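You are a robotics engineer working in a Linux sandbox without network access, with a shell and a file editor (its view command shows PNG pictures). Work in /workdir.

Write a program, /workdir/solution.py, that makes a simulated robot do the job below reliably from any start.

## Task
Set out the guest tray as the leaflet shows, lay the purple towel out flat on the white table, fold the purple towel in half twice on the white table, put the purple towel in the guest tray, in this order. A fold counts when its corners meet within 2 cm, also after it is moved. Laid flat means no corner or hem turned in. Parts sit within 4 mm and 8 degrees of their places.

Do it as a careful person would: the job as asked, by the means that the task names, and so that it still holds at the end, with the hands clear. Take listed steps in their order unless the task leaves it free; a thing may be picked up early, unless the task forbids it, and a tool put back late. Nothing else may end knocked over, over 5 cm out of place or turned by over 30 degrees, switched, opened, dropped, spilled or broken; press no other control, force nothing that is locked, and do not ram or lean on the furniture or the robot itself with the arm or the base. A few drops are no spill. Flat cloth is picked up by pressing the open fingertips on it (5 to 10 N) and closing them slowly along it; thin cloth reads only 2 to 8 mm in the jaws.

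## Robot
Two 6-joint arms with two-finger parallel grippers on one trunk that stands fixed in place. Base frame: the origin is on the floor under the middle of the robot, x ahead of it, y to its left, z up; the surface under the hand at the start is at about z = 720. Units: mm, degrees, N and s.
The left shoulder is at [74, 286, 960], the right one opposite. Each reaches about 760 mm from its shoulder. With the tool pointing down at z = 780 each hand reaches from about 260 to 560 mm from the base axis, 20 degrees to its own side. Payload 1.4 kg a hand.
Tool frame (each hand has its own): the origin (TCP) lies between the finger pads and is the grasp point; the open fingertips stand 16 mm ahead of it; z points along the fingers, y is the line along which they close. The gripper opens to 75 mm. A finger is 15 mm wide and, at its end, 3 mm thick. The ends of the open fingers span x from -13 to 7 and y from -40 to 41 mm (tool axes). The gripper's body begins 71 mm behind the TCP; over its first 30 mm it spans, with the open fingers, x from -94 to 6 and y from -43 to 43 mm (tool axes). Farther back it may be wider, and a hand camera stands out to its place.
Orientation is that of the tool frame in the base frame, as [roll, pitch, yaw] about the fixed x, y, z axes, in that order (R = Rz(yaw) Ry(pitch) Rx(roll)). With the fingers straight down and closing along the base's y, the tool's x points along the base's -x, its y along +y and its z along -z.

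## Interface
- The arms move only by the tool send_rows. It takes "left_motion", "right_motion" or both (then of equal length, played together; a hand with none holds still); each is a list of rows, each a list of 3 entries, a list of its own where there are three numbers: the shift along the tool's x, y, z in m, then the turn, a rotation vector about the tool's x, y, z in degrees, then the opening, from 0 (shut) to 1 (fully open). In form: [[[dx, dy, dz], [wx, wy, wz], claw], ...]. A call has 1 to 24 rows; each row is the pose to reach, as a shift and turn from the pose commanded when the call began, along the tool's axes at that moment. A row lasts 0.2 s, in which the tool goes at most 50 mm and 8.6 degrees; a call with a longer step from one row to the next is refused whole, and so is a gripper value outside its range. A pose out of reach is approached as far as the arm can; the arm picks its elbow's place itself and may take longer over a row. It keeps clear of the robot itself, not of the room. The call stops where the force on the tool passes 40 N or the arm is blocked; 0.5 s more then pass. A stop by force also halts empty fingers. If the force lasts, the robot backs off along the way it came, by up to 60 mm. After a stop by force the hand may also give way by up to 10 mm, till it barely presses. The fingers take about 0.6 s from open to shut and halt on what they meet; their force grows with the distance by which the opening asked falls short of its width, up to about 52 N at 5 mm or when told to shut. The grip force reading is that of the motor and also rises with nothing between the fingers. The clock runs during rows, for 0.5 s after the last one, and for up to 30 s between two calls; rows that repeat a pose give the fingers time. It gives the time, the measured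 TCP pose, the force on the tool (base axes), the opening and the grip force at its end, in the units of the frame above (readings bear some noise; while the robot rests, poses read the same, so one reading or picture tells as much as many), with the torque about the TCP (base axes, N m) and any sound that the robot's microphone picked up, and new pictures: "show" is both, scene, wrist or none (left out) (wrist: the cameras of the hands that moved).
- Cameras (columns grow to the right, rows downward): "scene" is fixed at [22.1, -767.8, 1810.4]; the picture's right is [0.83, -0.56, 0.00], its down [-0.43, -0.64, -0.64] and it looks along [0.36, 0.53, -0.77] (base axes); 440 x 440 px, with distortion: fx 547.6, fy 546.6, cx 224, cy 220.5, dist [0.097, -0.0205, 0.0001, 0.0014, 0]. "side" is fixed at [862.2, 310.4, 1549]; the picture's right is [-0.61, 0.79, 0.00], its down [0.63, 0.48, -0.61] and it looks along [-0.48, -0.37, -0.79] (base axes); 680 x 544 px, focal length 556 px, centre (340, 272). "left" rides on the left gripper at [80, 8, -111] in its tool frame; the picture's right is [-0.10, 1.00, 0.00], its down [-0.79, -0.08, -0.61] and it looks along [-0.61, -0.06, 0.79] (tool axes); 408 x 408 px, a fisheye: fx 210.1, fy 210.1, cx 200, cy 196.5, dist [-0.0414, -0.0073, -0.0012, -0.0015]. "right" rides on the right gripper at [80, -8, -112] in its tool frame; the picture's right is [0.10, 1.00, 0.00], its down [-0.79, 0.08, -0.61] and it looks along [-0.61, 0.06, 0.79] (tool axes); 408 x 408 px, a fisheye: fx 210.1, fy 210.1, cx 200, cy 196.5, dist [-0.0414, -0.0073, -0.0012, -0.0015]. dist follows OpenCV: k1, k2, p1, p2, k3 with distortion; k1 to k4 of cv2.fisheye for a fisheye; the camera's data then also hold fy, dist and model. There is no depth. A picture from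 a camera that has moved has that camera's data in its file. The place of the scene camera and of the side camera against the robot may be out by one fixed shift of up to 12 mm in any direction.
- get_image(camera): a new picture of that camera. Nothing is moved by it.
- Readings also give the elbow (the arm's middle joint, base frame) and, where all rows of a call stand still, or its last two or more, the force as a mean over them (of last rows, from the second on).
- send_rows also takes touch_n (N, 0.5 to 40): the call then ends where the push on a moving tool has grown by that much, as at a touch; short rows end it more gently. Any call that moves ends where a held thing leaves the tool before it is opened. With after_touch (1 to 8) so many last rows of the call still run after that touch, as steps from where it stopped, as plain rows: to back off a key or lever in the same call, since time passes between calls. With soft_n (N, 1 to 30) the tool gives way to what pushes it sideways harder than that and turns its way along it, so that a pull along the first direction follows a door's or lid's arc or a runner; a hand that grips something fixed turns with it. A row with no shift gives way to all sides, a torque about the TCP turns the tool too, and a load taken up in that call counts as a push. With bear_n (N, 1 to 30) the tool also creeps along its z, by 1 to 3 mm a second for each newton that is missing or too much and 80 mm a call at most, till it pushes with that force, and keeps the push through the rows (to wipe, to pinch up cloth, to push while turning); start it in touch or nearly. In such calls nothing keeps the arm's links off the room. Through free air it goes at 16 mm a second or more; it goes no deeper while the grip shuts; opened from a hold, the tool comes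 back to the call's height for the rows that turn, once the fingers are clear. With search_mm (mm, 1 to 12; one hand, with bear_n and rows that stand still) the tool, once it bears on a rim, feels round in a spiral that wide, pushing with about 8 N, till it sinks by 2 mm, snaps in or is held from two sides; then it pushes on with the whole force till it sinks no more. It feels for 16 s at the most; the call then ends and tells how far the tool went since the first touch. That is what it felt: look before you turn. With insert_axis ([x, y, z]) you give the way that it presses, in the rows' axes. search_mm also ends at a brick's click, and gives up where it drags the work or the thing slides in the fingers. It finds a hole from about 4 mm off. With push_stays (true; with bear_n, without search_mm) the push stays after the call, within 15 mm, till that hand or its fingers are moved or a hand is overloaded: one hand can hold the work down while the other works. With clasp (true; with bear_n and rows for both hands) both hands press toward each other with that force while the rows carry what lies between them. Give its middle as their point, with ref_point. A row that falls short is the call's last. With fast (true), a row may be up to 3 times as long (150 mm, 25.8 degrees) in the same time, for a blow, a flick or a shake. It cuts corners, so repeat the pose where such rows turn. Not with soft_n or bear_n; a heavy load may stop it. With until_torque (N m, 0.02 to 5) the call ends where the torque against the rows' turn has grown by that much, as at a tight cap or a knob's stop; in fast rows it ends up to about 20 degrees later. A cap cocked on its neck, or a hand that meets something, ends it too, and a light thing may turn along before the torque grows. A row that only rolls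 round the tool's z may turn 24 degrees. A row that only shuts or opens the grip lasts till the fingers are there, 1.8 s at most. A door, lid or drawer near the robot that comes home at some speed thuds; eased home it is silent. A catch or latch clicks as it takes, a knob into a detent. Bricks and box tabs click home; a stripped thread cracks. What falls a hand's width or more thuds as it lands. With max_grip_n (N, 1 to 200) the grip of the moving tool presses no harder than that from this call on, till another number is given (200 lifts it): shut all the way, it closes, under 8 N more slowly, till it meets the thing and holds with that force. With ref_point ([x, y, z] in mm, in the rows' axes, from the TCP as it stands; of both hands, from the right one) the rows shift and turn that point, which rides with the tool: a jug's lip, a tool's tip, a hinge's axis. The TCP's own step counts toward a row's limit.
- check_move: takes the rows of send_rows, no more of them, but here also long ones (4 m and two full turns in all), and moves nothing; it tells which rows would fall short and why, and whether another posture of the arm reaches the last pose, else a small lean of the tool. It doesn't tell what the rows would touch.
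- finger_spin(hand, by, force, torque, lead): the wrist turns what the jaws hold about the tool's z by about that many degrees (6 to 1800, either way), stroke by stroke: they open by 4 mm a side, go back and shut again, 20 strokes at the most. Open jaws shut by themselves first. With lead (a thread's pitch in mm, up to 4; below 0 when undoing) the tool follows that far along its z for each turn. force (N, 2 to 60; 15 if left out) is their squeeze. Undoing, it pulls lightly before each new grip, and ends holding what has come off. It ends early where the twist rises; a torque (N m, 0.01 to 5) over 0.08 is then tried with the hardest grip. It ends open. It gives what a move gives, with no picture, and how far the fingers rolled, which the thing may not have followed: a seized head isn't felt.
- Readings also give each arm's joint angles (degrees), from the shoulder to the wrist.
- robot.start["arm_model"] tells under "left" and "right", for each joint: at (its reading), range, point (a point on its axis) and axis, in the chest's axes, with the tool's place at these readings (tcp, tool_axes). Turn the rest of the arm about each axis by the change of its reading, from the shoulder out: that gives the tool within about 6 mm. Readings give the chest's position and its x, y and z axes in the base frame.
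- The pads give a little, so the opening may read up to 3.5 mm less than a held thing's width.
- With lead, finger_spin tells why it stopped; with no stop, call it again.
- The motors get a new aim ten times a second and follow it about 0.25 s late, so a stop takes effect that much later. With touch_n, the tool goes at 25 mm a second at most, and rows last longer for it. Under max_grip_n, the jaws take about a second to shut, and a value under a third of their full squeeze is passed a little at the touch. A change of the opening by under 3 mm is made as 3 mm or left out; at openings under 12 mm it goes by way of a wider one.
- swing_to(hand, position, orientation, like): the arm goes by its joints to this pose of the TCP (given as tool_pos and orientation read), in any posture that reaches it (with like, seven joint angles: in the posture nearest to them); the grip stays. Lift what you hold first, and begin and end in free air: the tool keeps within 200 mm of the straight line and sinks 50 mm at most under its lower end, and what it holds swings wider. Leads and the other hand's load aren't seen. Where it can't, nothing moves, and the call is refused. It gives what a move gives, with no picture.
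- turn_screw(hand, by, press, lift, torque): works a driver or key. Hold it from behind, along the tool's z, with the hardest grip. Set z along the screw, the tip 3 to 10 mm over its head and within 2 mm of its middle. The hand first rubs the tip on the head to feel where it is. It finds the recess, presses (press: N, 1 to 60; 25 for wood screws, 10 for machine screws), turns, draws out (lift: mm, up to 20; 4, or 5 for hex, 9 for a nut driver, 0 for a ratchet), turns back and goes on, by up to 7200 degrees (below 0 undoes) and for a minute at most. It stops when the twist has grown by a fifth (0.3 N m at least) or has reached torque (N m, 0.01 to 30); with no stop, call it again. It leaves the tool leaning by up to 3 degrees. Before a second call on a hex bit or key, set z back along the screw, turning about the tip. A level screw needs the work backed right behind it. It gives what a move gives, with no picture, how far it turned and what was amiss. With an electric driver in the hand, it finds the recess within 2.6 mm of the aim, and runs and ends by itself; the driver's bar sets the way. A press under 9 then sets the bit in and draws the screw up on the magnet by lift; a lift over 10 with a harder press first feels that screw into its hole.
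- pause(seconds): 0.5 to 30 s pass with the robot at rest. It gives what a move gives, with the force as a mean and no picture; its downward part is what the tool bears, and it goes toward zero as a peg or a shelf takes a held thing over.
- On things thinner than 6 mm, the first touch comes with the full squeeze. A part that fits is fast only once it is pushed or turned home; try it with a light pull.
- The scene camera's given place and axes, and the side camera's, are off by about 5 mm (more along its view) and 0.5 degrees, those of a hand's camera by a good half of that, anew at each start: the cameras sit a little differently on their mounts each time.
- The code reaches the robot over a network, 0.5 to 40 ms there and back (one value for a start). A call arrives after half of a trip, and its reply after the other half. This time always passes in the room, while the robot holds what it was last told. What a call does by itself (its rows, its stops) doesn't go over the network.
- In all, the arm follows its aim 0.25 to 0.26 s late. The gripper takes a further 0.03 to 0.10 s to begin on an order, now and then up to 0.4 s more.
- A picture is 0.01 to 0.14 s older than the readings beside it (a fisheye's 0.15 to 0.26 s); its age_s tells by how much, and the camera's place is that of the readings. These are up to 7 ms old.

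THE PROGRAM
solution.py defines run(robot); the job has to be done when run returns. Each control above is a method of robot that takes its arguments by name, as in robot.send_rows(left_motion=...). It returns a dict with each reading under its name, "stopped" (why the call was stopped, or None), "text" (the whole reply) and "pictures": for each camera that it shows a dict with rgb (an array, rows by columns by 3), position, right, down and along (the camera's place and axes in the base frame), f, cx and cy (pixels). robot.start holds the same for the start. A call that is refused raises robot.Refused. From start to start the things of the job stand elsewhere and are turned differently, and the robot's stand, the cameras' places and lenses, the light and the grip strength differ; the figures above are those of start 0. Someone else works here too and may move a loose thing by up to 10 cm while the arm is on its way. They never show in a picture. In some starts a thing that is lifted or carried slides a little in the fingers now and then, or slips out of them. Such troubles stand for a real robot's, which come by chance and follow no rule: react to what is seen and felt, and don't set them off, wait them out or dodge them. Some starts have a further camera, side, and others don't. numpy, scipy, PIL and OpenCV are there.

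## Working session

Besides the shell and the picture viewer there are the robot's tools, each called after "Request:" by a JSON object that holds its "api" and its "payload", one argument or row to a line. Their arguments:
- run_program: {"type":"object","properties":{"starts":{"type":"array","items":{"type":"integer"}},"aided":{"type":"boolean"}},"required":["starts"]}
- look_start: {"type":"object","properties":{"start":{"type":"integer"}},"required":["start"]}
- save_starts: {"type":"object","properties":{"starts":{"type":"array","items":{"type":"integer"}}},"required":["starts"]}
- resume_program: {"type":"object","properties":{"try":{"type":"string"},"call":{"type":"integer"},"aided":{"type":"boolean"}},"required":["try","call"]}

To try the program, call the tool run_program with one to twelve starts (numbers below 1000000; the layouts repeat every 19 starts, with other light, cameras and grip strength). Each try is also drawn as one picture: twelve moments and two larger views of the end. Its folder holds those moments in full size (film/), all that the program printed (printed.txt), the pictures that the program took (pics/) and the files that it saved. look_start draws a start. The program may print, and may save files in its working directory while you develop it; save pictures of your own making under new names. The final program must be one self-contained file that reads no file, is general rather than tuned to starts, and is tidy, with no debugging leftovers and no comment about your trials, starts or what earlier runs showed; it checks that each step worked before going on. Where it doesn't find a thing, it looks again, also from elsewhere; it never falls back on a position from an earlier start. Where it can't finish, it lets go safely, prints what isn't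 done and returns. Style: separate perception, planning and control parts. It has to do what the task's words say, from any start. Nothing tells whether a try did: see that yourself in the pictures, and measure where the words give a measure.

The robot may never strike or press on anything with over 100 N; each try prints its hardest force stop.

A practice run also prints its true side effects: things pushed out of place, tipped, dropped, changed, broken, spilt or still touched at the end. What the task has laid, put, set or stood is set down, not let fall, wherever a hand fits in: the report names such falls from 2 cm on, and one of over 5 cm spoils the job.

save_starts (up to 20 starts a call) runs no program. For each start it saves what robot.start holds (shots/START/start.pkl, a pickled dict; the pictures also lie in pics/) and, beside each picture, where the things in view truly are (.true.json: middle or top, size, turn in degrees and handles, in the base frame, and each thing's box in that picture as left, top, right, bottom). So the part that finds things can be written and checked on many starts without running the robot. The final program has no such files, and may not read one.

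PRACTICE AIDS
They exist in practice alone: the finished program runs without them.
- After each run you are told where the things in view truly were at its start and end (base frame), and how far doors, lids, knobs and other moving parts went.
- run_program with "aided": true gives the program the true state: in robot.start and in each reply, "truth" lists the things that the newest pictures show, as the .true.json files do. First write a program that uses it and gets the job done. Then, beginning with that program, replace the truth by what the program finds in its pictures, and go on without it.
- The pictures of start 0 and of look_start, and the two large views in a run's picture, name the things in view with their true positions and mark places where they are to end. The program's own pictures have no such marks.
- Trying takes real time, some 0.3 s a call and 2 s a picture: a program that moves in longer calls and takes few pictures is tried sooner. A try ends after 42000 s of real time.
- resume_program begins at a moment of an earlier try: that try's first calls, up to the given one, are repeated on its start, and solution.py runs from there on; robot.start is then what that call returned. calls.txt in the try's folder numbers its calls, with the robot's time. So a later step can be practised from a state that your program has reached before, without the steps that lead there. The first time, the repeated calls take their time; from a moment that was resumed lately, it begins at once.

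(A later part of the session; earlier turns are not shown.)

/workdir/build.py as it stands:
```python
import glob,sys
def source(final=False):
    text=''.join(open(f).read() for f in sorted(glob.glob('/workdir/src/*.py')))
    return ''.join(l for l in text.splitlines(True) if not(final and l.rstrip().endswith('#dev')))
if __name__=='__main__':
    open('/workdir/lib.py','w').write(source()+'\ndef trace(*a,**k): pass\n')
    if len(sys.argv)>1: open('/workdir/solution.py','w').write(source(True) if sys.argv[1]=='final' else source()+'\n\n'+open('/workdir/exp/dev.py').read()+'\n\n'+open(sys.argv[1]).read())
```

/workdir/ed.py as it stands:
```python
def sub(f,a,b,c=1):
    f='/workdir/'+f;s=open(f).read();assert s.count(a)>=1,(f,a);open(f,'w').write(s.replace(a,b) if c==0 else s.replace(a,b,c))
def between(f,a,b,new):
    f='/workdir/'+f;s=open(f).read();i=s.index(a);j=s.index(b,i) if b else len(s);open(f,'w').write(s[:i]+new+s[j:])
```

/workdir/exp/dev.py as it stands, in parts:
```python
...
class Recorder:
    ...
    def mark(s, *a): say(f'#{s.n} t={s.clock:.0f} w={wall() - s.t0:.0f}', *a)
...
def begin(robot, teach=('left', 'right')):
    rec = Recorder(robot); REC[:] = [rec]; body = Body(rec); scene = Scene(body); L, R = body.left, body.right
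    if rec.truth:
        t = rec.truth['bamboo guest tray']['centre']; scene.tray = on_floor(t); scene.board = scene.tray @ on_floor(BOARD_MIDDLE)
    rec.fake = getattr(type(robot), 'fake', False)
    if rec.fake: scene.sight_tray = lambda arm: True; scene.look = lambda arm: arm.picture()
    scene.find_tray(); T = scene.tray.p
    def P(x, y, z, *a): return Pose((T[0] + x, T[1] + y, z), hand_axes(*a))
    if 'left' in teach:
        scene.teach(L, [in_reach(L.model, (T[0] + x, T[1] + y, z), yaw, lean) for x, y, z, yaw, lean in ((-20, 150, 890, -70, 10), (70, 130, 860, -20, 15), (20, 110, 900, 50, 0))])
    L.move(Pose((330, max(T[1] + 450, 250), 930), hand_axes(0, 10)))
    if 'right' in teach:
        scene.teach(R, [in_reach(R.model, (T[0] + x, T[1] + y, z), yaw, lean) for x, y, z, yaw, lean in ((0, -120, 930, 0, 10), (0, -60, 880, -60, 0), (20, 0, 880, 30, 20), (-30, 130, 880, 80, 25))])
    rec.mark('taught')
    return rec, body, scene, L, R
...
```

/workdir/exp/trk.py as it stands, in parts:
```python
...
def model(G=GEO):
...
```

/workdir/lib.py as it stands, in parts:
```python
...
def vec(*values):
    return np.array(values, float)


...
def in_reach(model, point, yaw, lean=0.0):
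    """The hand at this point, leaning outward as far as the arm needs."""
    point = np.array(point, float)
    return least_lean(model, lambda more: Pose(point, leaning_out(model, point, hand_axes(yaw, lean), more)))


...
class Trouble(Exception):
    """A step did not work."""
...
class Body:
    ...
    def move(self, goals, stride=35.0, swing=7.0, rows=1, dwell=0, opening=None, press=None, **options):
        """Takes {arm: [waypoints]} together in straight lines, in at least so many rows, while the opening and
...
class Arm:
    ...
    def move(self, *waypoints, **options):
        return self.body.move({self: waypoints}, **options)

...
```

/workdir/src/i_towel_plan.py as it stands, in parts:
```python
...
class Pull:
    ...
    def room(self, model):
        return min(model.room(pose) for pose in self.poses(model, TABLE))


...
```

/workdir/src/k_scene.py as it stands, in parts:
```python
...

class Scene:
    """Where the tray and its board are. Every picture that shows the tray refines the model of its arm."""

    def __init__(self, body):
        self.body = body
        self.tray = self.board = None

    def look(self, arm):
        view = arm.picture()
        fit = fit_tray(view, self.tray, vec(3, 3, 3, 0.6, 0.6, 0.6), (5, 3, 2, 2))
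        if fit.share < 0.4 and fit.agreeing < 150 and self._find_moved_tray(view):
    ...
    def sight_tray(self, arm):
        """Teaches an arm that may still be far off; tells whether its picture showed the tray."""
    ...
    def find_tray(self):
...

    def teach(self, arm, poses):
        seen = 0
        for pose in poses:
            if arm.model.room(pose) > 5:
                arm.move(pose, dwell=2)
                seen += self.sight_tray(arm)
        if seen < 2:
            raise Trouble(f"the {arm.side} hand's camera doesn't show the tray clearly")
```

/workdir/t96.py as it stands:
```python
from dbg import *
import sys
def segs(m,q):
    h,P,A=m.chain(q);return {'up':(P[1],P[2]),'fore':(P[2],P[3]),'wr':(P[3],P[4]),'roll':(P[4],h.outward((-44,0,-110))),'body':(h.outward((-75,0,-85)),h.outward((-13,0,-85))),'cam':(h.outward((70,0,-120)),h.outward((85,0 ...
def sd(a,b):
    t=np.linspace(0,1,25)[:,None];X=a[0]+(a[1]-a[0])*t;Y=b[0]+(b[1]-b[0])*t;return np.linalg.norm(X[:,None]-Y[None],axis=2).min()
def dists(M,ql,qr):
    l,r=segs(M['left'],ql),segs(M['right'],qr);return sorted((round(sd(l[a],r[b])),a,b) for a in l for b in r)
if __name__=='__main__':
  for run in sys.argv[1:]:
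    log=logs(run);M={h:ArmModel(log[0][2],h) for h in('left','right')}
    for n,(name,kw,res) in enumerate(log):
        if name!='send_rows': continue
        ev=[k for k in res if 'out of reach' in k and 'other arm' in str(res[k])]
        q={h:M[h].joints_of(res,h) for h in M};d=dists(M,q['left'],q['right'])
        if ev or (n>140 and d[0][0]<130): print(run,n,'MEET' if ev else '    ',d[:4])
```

```bash
cd /workdir && cat > /tmp/e.py <<'E'
from ed import *
f='src/k_scene.py'
between(f,'    def teach(self',None,'''    def teach(self, arm):
        """Shows the tray to the hand's camera in several postures."""
        stations, seen = TEACHING_STATIONS[arm.side], 0
        for x, y, z, yaw, lean in stations:
            pose = in_reach(arm.model, self.tray.p + vec(x, y, z), yaw, lean)
            if arm.model.room(pose) > 2:
                arm.move(pose, dwell=2)
                seen += self.sight_tray(arm)
            if seen == len(stations) - 2:
                break
        if seen < 2:
            raise Trouble(f"the {arm.side} hand's camera doesn't show the tray clearly")

    def get_ready(self):
        left = self.body.left
        self.find_tray()
        self.teach(left)
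        left.move(in_reach(left.model, (330, max(self.tray.p[1] + 450, 250), 930), 0.0, 10.0))
        self.teach(self.body.right)
''')
sub(f,'''

class Scene:''','''
# Places from the tray's middle, heights, yaws and leans; the last two of each hand are spares.
TEACHING_STATIONS = {
    "left": ((-20, 150, 890, -70, 10), (70, 130, 860, -20, 15), (20, 110, 900, 50, 0), (0, 170, 930, -40, 15), (0, 150, 900, 10, 0)),
    "right": ((0, -120, 930, 0, 10), (0, -60, 880, -60, 0), (20, 0, 880, 30, 20), (-30, 130, 880, 80, 25), (0, 0, 940, 0, 0), (0, -80, 900, 45, 10)),
}


class Scene:''')
f='exp/dev.py'
between(f,"    scene.find_tray(); T = scene.tray.p","    rec.mark('taught')","    scene.get_ready()\n")
E
python /tmp/e.py; grep -n "def on_floor" -A4 src/*.py; python build.py exp/e35.py;  NEAR=1 python dry.py 0 3 7 9 10 2>&1 | cut -c1-130 | grep "NEAR\|LIMIT\|===\|CRASH\|taught\|END" | grep -v "NEAR ... (1"
```

```text
src/d_tray.py:8:def on_floor(xy, yaw=0.0, z=0.0):
src/d_tray.py-9-    return Pose(at_height(xy, z), turn([0, 0, yaw]))
src/d_tray.py-10-
src/d_tray.py-11-
src/d_tray.py-12-def bamboo(view):
===== 0
#8 t=22 w=1 taught
   NEAR 48 (108, 'cam', 'body', 8) [240. 343. 817.] [243. 124. 821.]
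   NEAR 51 (79, 'cam', 'body', 0) [239. 343. 765.] [247. 115. 773.]
   NEAR 52 (82, 'cam', 'body', 2) [244. 344. 748.] [242. 122. 756.]
   NEAR 53 (82, 'cam', 'body', 0) [244. 344. 748.] [248. 119. 756.]
   NEAR 54 (85, 'cam', 'body', 0) [242. 345. 737.] [240. 118. 739.]
   NEAR 55 (86, 'cam', 'body', 0) [236. 345. 732.] [234. 103. 711.]
   NEAR 56 (101, 'cam', 'body', 0) [237. 345. 726.] [234. 104. 685.]
   NEAR 57 (102, 'cam', 'roll', 2) [237. 345. 721.] [235. 106. 660.]
   NEAR 58 (102, 'cam', 'roll', 0) [253. 346. 722.] [249. 104. 660.]
   NEAR 60 (92, 'cam', 'body', 2) [263. 347. 733.] [260. 128. 696.]
   NEAR 61 (85, 'cam', 'body', 8) [248. 343. 963.] [251. 121. 968.]
   NEAR 64 (66, 'cam', 'body', 4) [422. 344. 797.] [426. 148. 810.]
   NEAR 68 (80, 'cam', 'body', 0) [437. 346. 803.] [436. 146. 809.]
   NEAR 69 (85, 'cam', 'body', 0) [448. 346. 803.] [436. 149. 812.]
   NEAR 70 (87, 'cam', 'body', 0) [465. 347. 760.] [456. 148. 767.]
   NEAR 71 (89, 'cam', 'body', 0) [486. 347. 765.] [478. 148. 776.]
   LIMIT 73 right [ 46.  62.  42.  40.  81. -43.] [493. 148. 872.]
   NEAR 73 (97, 'cam', 'body', 0) [500. 347. 881.] [492. 147. 885.]
   NEAR 75 (108, 'cam', 'body', 0) [500. 347. 881.] [ 323. -143.  922.]
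   NEAR 120 (92, 'cam', 'body', 8) [295. 282. 819.] [309. 121. 822.]
   NEAR 122 (92, 'cam', 'body', 0) [294. 281. 768.] [310. 113. 773.]
   NEAR 123 (92, 'cam', 'body', 2) [298. 283. 752.] [309. 121. 757.]
   NEAR 124 (92, 'cam', 'body', 0) [298. 283. 752.] [312. 116. 756.]
   NEAR 125 (95, 'cam', 'body', 2) [296. 284. 738.] [305. 114. 738.]
   NEAR 126 (95, 'cam', 'body', 0) [290. 288. 727.] [293.  94. 705.]
   NEAR 132 (90, 'cam', 'body', 10) [265. 280. 848.] [277. 119. 855.]
   NEAR 135 (90, 'cam', 'body', 0) [361. 282. 793.] [373. 116. 795.]
   NEAR 137 (92, 'cam', 'body', 4) [403. 289. 764.] [417. 124. 770.]
   NEAR 139 (92, 'cam', 'body', 0) [423. 290. 769.] [439. 126. 775.]
   LIMIT 140 right [ 45.  59.  42.  52.  71. -46.] [454. 127. 875.]
   NEAR 140 (94, 'cam', 'body', 0) [437. 291. 883.] [452. 126. 889.]
   LIMIT 211 left [ 31.  58.  42.  65.  62. -54.] [491. -17. 881.]
#158 t=220 w=10 TOWEL END [[713, 147, 727], [669, 414, 723], [427, 391, 725], [495, 143, 723]] sides [270 243 257 218] top 763.0 o
===== 3
   LIMIT 12 right [-53.  -2.  98.  80.  90. -53.] [ 182. -519. 1014.]
#8 t=23 w=1 taught
   NEAR 50 (85, 'cam', 'body', 10) [240. 251. 816.] [241.  26. 819.]
   NEAR 52 (85, 'cam', 'body', 0) [239. 251. 765.] [245.  19. 770.]
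   NEAR 54 (84, 'cam', 'body', 2) [244. 251. 748.] [242.  27. 753.]
   NEAR 55 (84, 'cam', 'body', 0) [244. 251. 748.] [247.  23. 753.]
   NEAR 56 (87, 'cam', 'body', 0) [241. 252. 737.] [240.  23. 738.]
   NEAR 57 (87, 'cam', 'body', 0) [235. 255. 731.] [233.  11. 720.]
   NEAR 58 (99, 'cam', 'body', 0) [236. 255. 726.] [233.  11. 702.]
   NEAR 59 (102, 'cam', 'body', 0) [236. 255. 720.] [235.  14. 686.]
   NEAR 60 (104, 'cam', 'body', 0) [252. 255. 721.] [248.  14. 686.]
   NEAR 61 (85, 'cam', 'body', 2) [264. 251. 733.] [260.  33. 712.]
   NEAR 62 (79, 'cam', 'body', 12) [249. 247. 962.] [250.  27. 970.]
   NEAR 66 (58, 'cam', 'body', 4) [421. 253. 797.] [425.  54. 801.]
   NEAR 69 (54, 'cam', 'body', 2) [437. 249. 803.] [439.  56. 809.]
   NEAR 70 (54, 'cam', 'body', 0) [447. 253. 803.] [437.  57. 809.]
   NEAR 71 (58, 'cam', 'body', 0) [465. 248. 760.] [457.  55. 763.]
   NEAR 73 (59, 'cam', 'body', 0) [462. 253. 760.] [459.  59. 769.]
   NEAR 74 (60, 'cam', 'body', 0) [484. 253. 765.] [482.  59. 778.]
   LIMIT 75 right [ 41.  69.  42.  53.  81. -49.] [488.  59. 784.]
   NEAR 75 (65, 'cam', 'body', 0) [499. 253. 881.] [495.  58. 887.]
   NEAR 77 (78, 'cam', 'body', 0) [499. 253. 881.] [ 322. -291.  920.]
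   NEAR 124 (94, 'cam', 'body', 10) [296. 189. 819.] [309.  26. 820.]
   NEAR 126 (94, 'cam', 'body', 0) [294. 188. 767.] [309.  17. 771.]
   NEAR 127 (93, 'cam', 'body', 2) [299. 189. 752.] [308.  26. 755.]
   NEAR 128 (93, 'cam', 'body', 0) [299. 189. 752.] [312.  20. 753.]
   NEAR 129 (95, 'cam', 'body', 4) [296. 190. 738.] [304.  20. 738.]
   NEAR 131 (95, 'cam', 'body', 0) [288. 196. 725.] [291.   4. 714.]
   NEAR 136 (96, 'cam', 'body', 2) [320. 190. 720.] [329.  31. 703.]
   NEAR 136 (88, 'cam', 'body', 8) [266. 182. 848.] [276.  24. 851.]
   NEAR 139 (88, 'cam', 'body', 0) [361. 192. 792.] [371.  22. 793.]
   NEAR 141 (92, 'cam', 'body', 4) [403. 192. 765.] [416.  29. 768.]
   NEAR 143 (92, 'cam', 'body', 0) [424. 193. 769.] [438.  31. 772.]
   NEAR 144 (92, 'cam', 'body', 0) [438. 195. 883.] [452.  32. 889.]
   NEAR 146 (85, 'cam', 'body', 2) [438. 195. 883.] [ 320. -291.  918.]
#161 t=228 w=9 TOWEL END [[630, -70, 727], [698, 193, 723], [467, 269, 725], [429, 14, 723]] sides [271 243 257 217] top 763.0 ope
===== 7
#8 t=23 w=1 taught
   NEAR 66 (80, 'cam', 'body', 10) [240. 393. 818.] [242. 173. 823.]
   NEAR 69 (80, 'cam', 'body', 0) [241. 391. 765.] [248. 168. 774.]
   NEAR 70 (82, 'cam', 'body', 2) [243. 395. 749.] [242. 173. 757.]
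   NEAR 71 (82, 'cam', 'body', 0) [243. 395. 749.] [249. 170. 758.]
   NEAR 72 (83, 'cam', 'body', 2) [243. 393. 737.] [241. 168. 739.]
   NEAR 73 (83, 'cam', 'body', 0) [238. 392. 731.] [234. 152. 705.]
   NEAR 74 (99, 'cam', 'roll', 2) [238. 392. 725.] [235. 155. 675.]
   NEAR 75 (99, 'cam', 'roll', 0) [238. 392. 719.] [235. 154. 644.]
   NEAR 76 (99, 'cam', 'roll', 0) [253. 394. 719.] [249. 152. 644.]
   NEAR 78 (98, 'cam', 'body', 2) [263. 398. 732.] [259. 177. 686.]
   NEAR 79 (95, 'cam', 'body', 8) [248. 393. 963.] [250. 169. 977.]
   NEAR 82 (85, 'cam', 'body', 4) [423. 395. 798.] [423. 191. 800.]
   NEAR 86 (101, 'cam', 'body', 0) [438. 397. 804.] [439. 197. 822.]
   NEAR 87 (104, 'cam', 'body', 0) [448. 397. 804.] [432. 191. 797.]
   NEAR 88 (108, 'cam', 'body', 2) [465. 398. 761.] [458. 198. 771.]
   NEAR 89 (108, 'cam', 'body', 0) [465. 398. 761.] [453. 193. 763.]
   NEAR 90 (112, 'cam', 'body', 0) [486. 398. 766.] [477. 196. 777.]
   LIMIT 92 right [ 49.  67.  42.  27.  81. -40.] [492. 196. 838.]
   NEAR 92 (117, 'cam', 'body', 0) [501. 398. 882.] [491. 194. 886.]
   NEAR 139 (90, 'cam', 'body', 8) [294. 330. 818.] [309. 172. 824.]
   NEAR 141 (90, 'cam', 'body', 0) [296. 331. 771.] [311. 164. 774.]
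   NEAR 142 (91, 'cam', 'body', 2) [298. 333. 752.] [309. 171. 758.]
   NEAR 143 (91, 'cam', 'body', 0) [298. 333. 752.] [313. 167. 758.]
   NEAR 144 (94, 'cam', 'body', 2) [296. 333. 739.] [305. 164. 738.]
   NEAR 145 (94, 'cam', 'body', 0) [291. 337. 727.] [294. 143. 699.]
   NEAR 151 (89, 'cam', 'body', 10) [265. 330. 848.] [277. 170. 858.]
   NEAR 154 (89, 'cam', 'body', 0) [362. 332. 794.] [374. 166. 796.]
   NEAR 156 (97, 'cam', 'body', 0) [403. 339. 765.] [417. 174. 772.]
   LIMIT 158 right [ 50.  71.  43.  40.  73. -41.] [422. 173. 772.]
   LIMIT 159 right [ 48.  69.  42.  37.  71. -43.] [453. 176. 798.]
#171 t=239 w=11 TOWEL END [[498, 149, 727], [612, 396, 723], [398, 512, 725], [316, 268, 723]] sides [272 243 257 217] top 763.0 o
===== 9
   LIMIT 6 left [26. 56. 43. 69. 93. 32.] [504.  62. 885.]
#8 t=24 w=1 taught
   NEAR 50 (82, 'cam', 'body', 10) [270. 393. 818.] [274. 174. 823.]
   NEAR 53 (82, 'cam', 'body', 0) [271. 391. 765.] [278. 171. 778.]
   NEAR 54 (82, 'cam', 'body', 0) [273. 395. 749.] [272. 170. 755.]
   NEAR 55 (83, 'cam', 'body', 2) [273. 395. 749.] [279. 174. 761.]
   NEAR 56 (83, 'cam', 'body', 0) [272. 393. 737.] [270. 165. 736.]
   NEAR 57 (85, 'cam', 'body', 0) [266. 391. 730.] [263. 149. 699.]
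   NEAR 58 (100, 'cam', 'roll', 2) [266. 392. 722.] [264. 151. 664.]
   NEAR 59 (100, 'cam', 'roll', 0) [267. 392. 715.] [263. 150. 630.]
   NEAR 60 (103, 'cam', 'roll', 0) [281. 394. 715.] [277. 149. 634.]
   LIMIT 62 right [ 65.  83.  43.  45.  85. -25.] [283. 161. 649.]
   NEAR 62 (97, 'cam', 'roll', 2) [293. 397. 730.] [289. 175. 674.]
   NEAR 63 (97, 'cam', 'roll', 0) [248. 394. 964.] [250. 167. 976.]
   NEAR 66 (88, 'cam', 'body', 4) [423. 396. 798.] [424. 192. 802.]
   NEAR 70 (101, 'cam', 'body', 0) [438. 398. 804.] [436. 193. 816.]
   NEAR 71 (107, 'cam', 'body', 0) [448. 399. 804.] [435. 195. 805.]
   NEAR 72 (108, 'cam', 'body', 0) [465. 400. 761.] [454. 192. 763.]
   NEAR 73 (110, 'cam', 'body', 2) [465. 400. 761.] [457. 197. 771.]
   NEAR 74 (110, 'cam', 'body', 0) [486. 399. 766.] [479. 197. 781.]
   LIMIT 76 right [ 49.  67.  42.  27.  81. -40.] [494. 197. 842.]
   NEAR 76 (118, 'cam', 'body', 0) [501. 399. 882.] [492. 195. 890.]
   NEAR 123 (90, 'cam', 'body', 8) [294. 330. 818.] [309. 172. 824.]
   NEAR 125 (90, 'cam', 'body', 0) [296. 331. 771.] [311. 164. 774.]
   NEAR 126 (92, 'cam', 'body', 2) [298. 333. 752.] [309. 171. 758.]
   NEAR 127 (92, 'cam', 'body', 0) [298. 333. 752.] [313. 168. 758.]
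   NEAR 128 (94, 'cam', 'body', 2) [296. 333. 739.] [305. 164. 738.]
   NEAR 130 (94, 'cam', 'body', 0) [291. 337. 727.] [294. 143. 699.]
   NEAR 136 (89, 'cam', 'body', 10) [265. 330. 848.] [277. 170. 858.]
   NEAR 138 (89, 'cam', 'body', 0) [362. 332. 794.] [374. 166. 796.]
   NEAR 141 (97, 'cam', 'body', 0) [403. 339. 765.] [417. 174. 772.]
#159 t=223 w=10 TOWEL END [[662, 192, 727], [714, 458, 723], [479, 522, 725], [456, 265, 723]] sides [271 243 258 218] top 763.0 o
===== 10
   LIMIT 6 left [47. 54. 43. 76. 92. 84.] [380. -99. 902.]
#8 t=22 w=1 taught
   NEAR 64 (85, 'cam', 'body', 10) [240. 270. 816.] [241.  44. 817.]
   NEAR 66 (85, 'cam', 'body', 0) [239. 270. 765.] [245.  38. 771.]
   NEAR 68 (84, 'cam', 'body', 2) [244. 270. 748.] [242.  46. 753.]
   NEAR 69 (84, 'cam', 'body', 0) [244. 270. 748.] [247.  43. 753.]
   NEAR 70 (87, 'cam', 'body', 0) [241. 271. 737.] [240.  42. 738.]
   NEAR 71 (87, 'cam', 'body', 0) [235. 273. 731.] [234.  30. 718.]
   NEAR 72 (99, 'cam', 'body', 0) [236. 273. 726.] [234.  30. 699.]
   NEAR 73 (104, 'cam', 'body', 0) [236. 273. 721.] [236.  34. 681.]
   NEAR 74 (106, 'cam', 'body', 0) [252. 272. 721.] [249.  32. 681.]
   NEAR 76 (86, 'cam', 'body', 2) [264. 269. 733.] [260.  52. 709.]
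   NEAR 77 (79, 'cam', 'body', 12) [248. 266. 962.] [251.  46. 969.]
   NEAR 80 (56, 'cam', 'body', 4) [421. 269. 797.] [426.  74. 804.]
   NEAR 84 (58, 'cam', 'body', 0) [437. 270. 803.] [440.  76. 816.]
   NEAR 85 (60, 'cam', 'body', 0) [448. 270. 803.] [435.  75. 803.]
   NEAR 86 (63, 'cam', 'body', 0) [465. 270. 760.] [458.  76. 766.]
   NEAR 87 (63, 'cam', 'body', 0) [486. 270. 765.] [479.  76. 775.]
   LIMIT 89 right [ 41.  68.  43.  49.  81. -48.] [494.  75. 792.]
   NEAR 89 (70, 'cam', 'body', 0) [500. 270. 881.] [493.  75. 884.]
   NEAR 91 (83, 'cam', 'body', 0) [500. 270. 881.] [ 322. -241.  921.]
   NEAR 139 (93, 'cam', 'body', 0) [294. 207. 767.] [308.  37. 771.]
   NEAR 141 (93, 'cam', 'body', 2) [299. 208. 752.] [309.  45. 755.]
   NEAR 141 (93, 'cam', 'body', 0) [299. 208. 752.] [311.  40. 754.]
   NEAR 142 (95, 'cam', 'body', 4) [296. 209. 738.] [305.  39. 738.]
   NEAR 144 (95, 'cam', 'body', 0) [289. 215. 726.] [293.  22. 713.]
   NEAR 149 (98, 'cam', 'body', 2) [319. 209. 721.] [330.  49. 700.]
   NEAR 150 (89, 'cam', 'body', 8) [266. 202. 848.] [276.  43. 852.]
   NEAR 152 (89, 'cam', 'body', 0) [361. 212. 792.] [372.  41. 794.]
   NEAR 154 (93, 'cam', 'body', 4) [404. 211. 765.] [416.  48. 768.]
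   NEAR 156 (93, 'cam', 'body', 0) [424. 213. 769.] [438.  50. 773.]
   NEAR 157 (92, 'cam', 'body', 4) [438. 214. 883.] [453.  51. 890.]
   NEAR 159 (88, 'cam', 'body', 2) [438. 214. 883.] [ 320. -242.  918.]
#172 t=240 w=11 TOWEL END [[517, 7, 727], [640, 249, 723], [431, 374, 725], [340, 132, 723]] sides [271 243 258 216] top 763.0 ope
```

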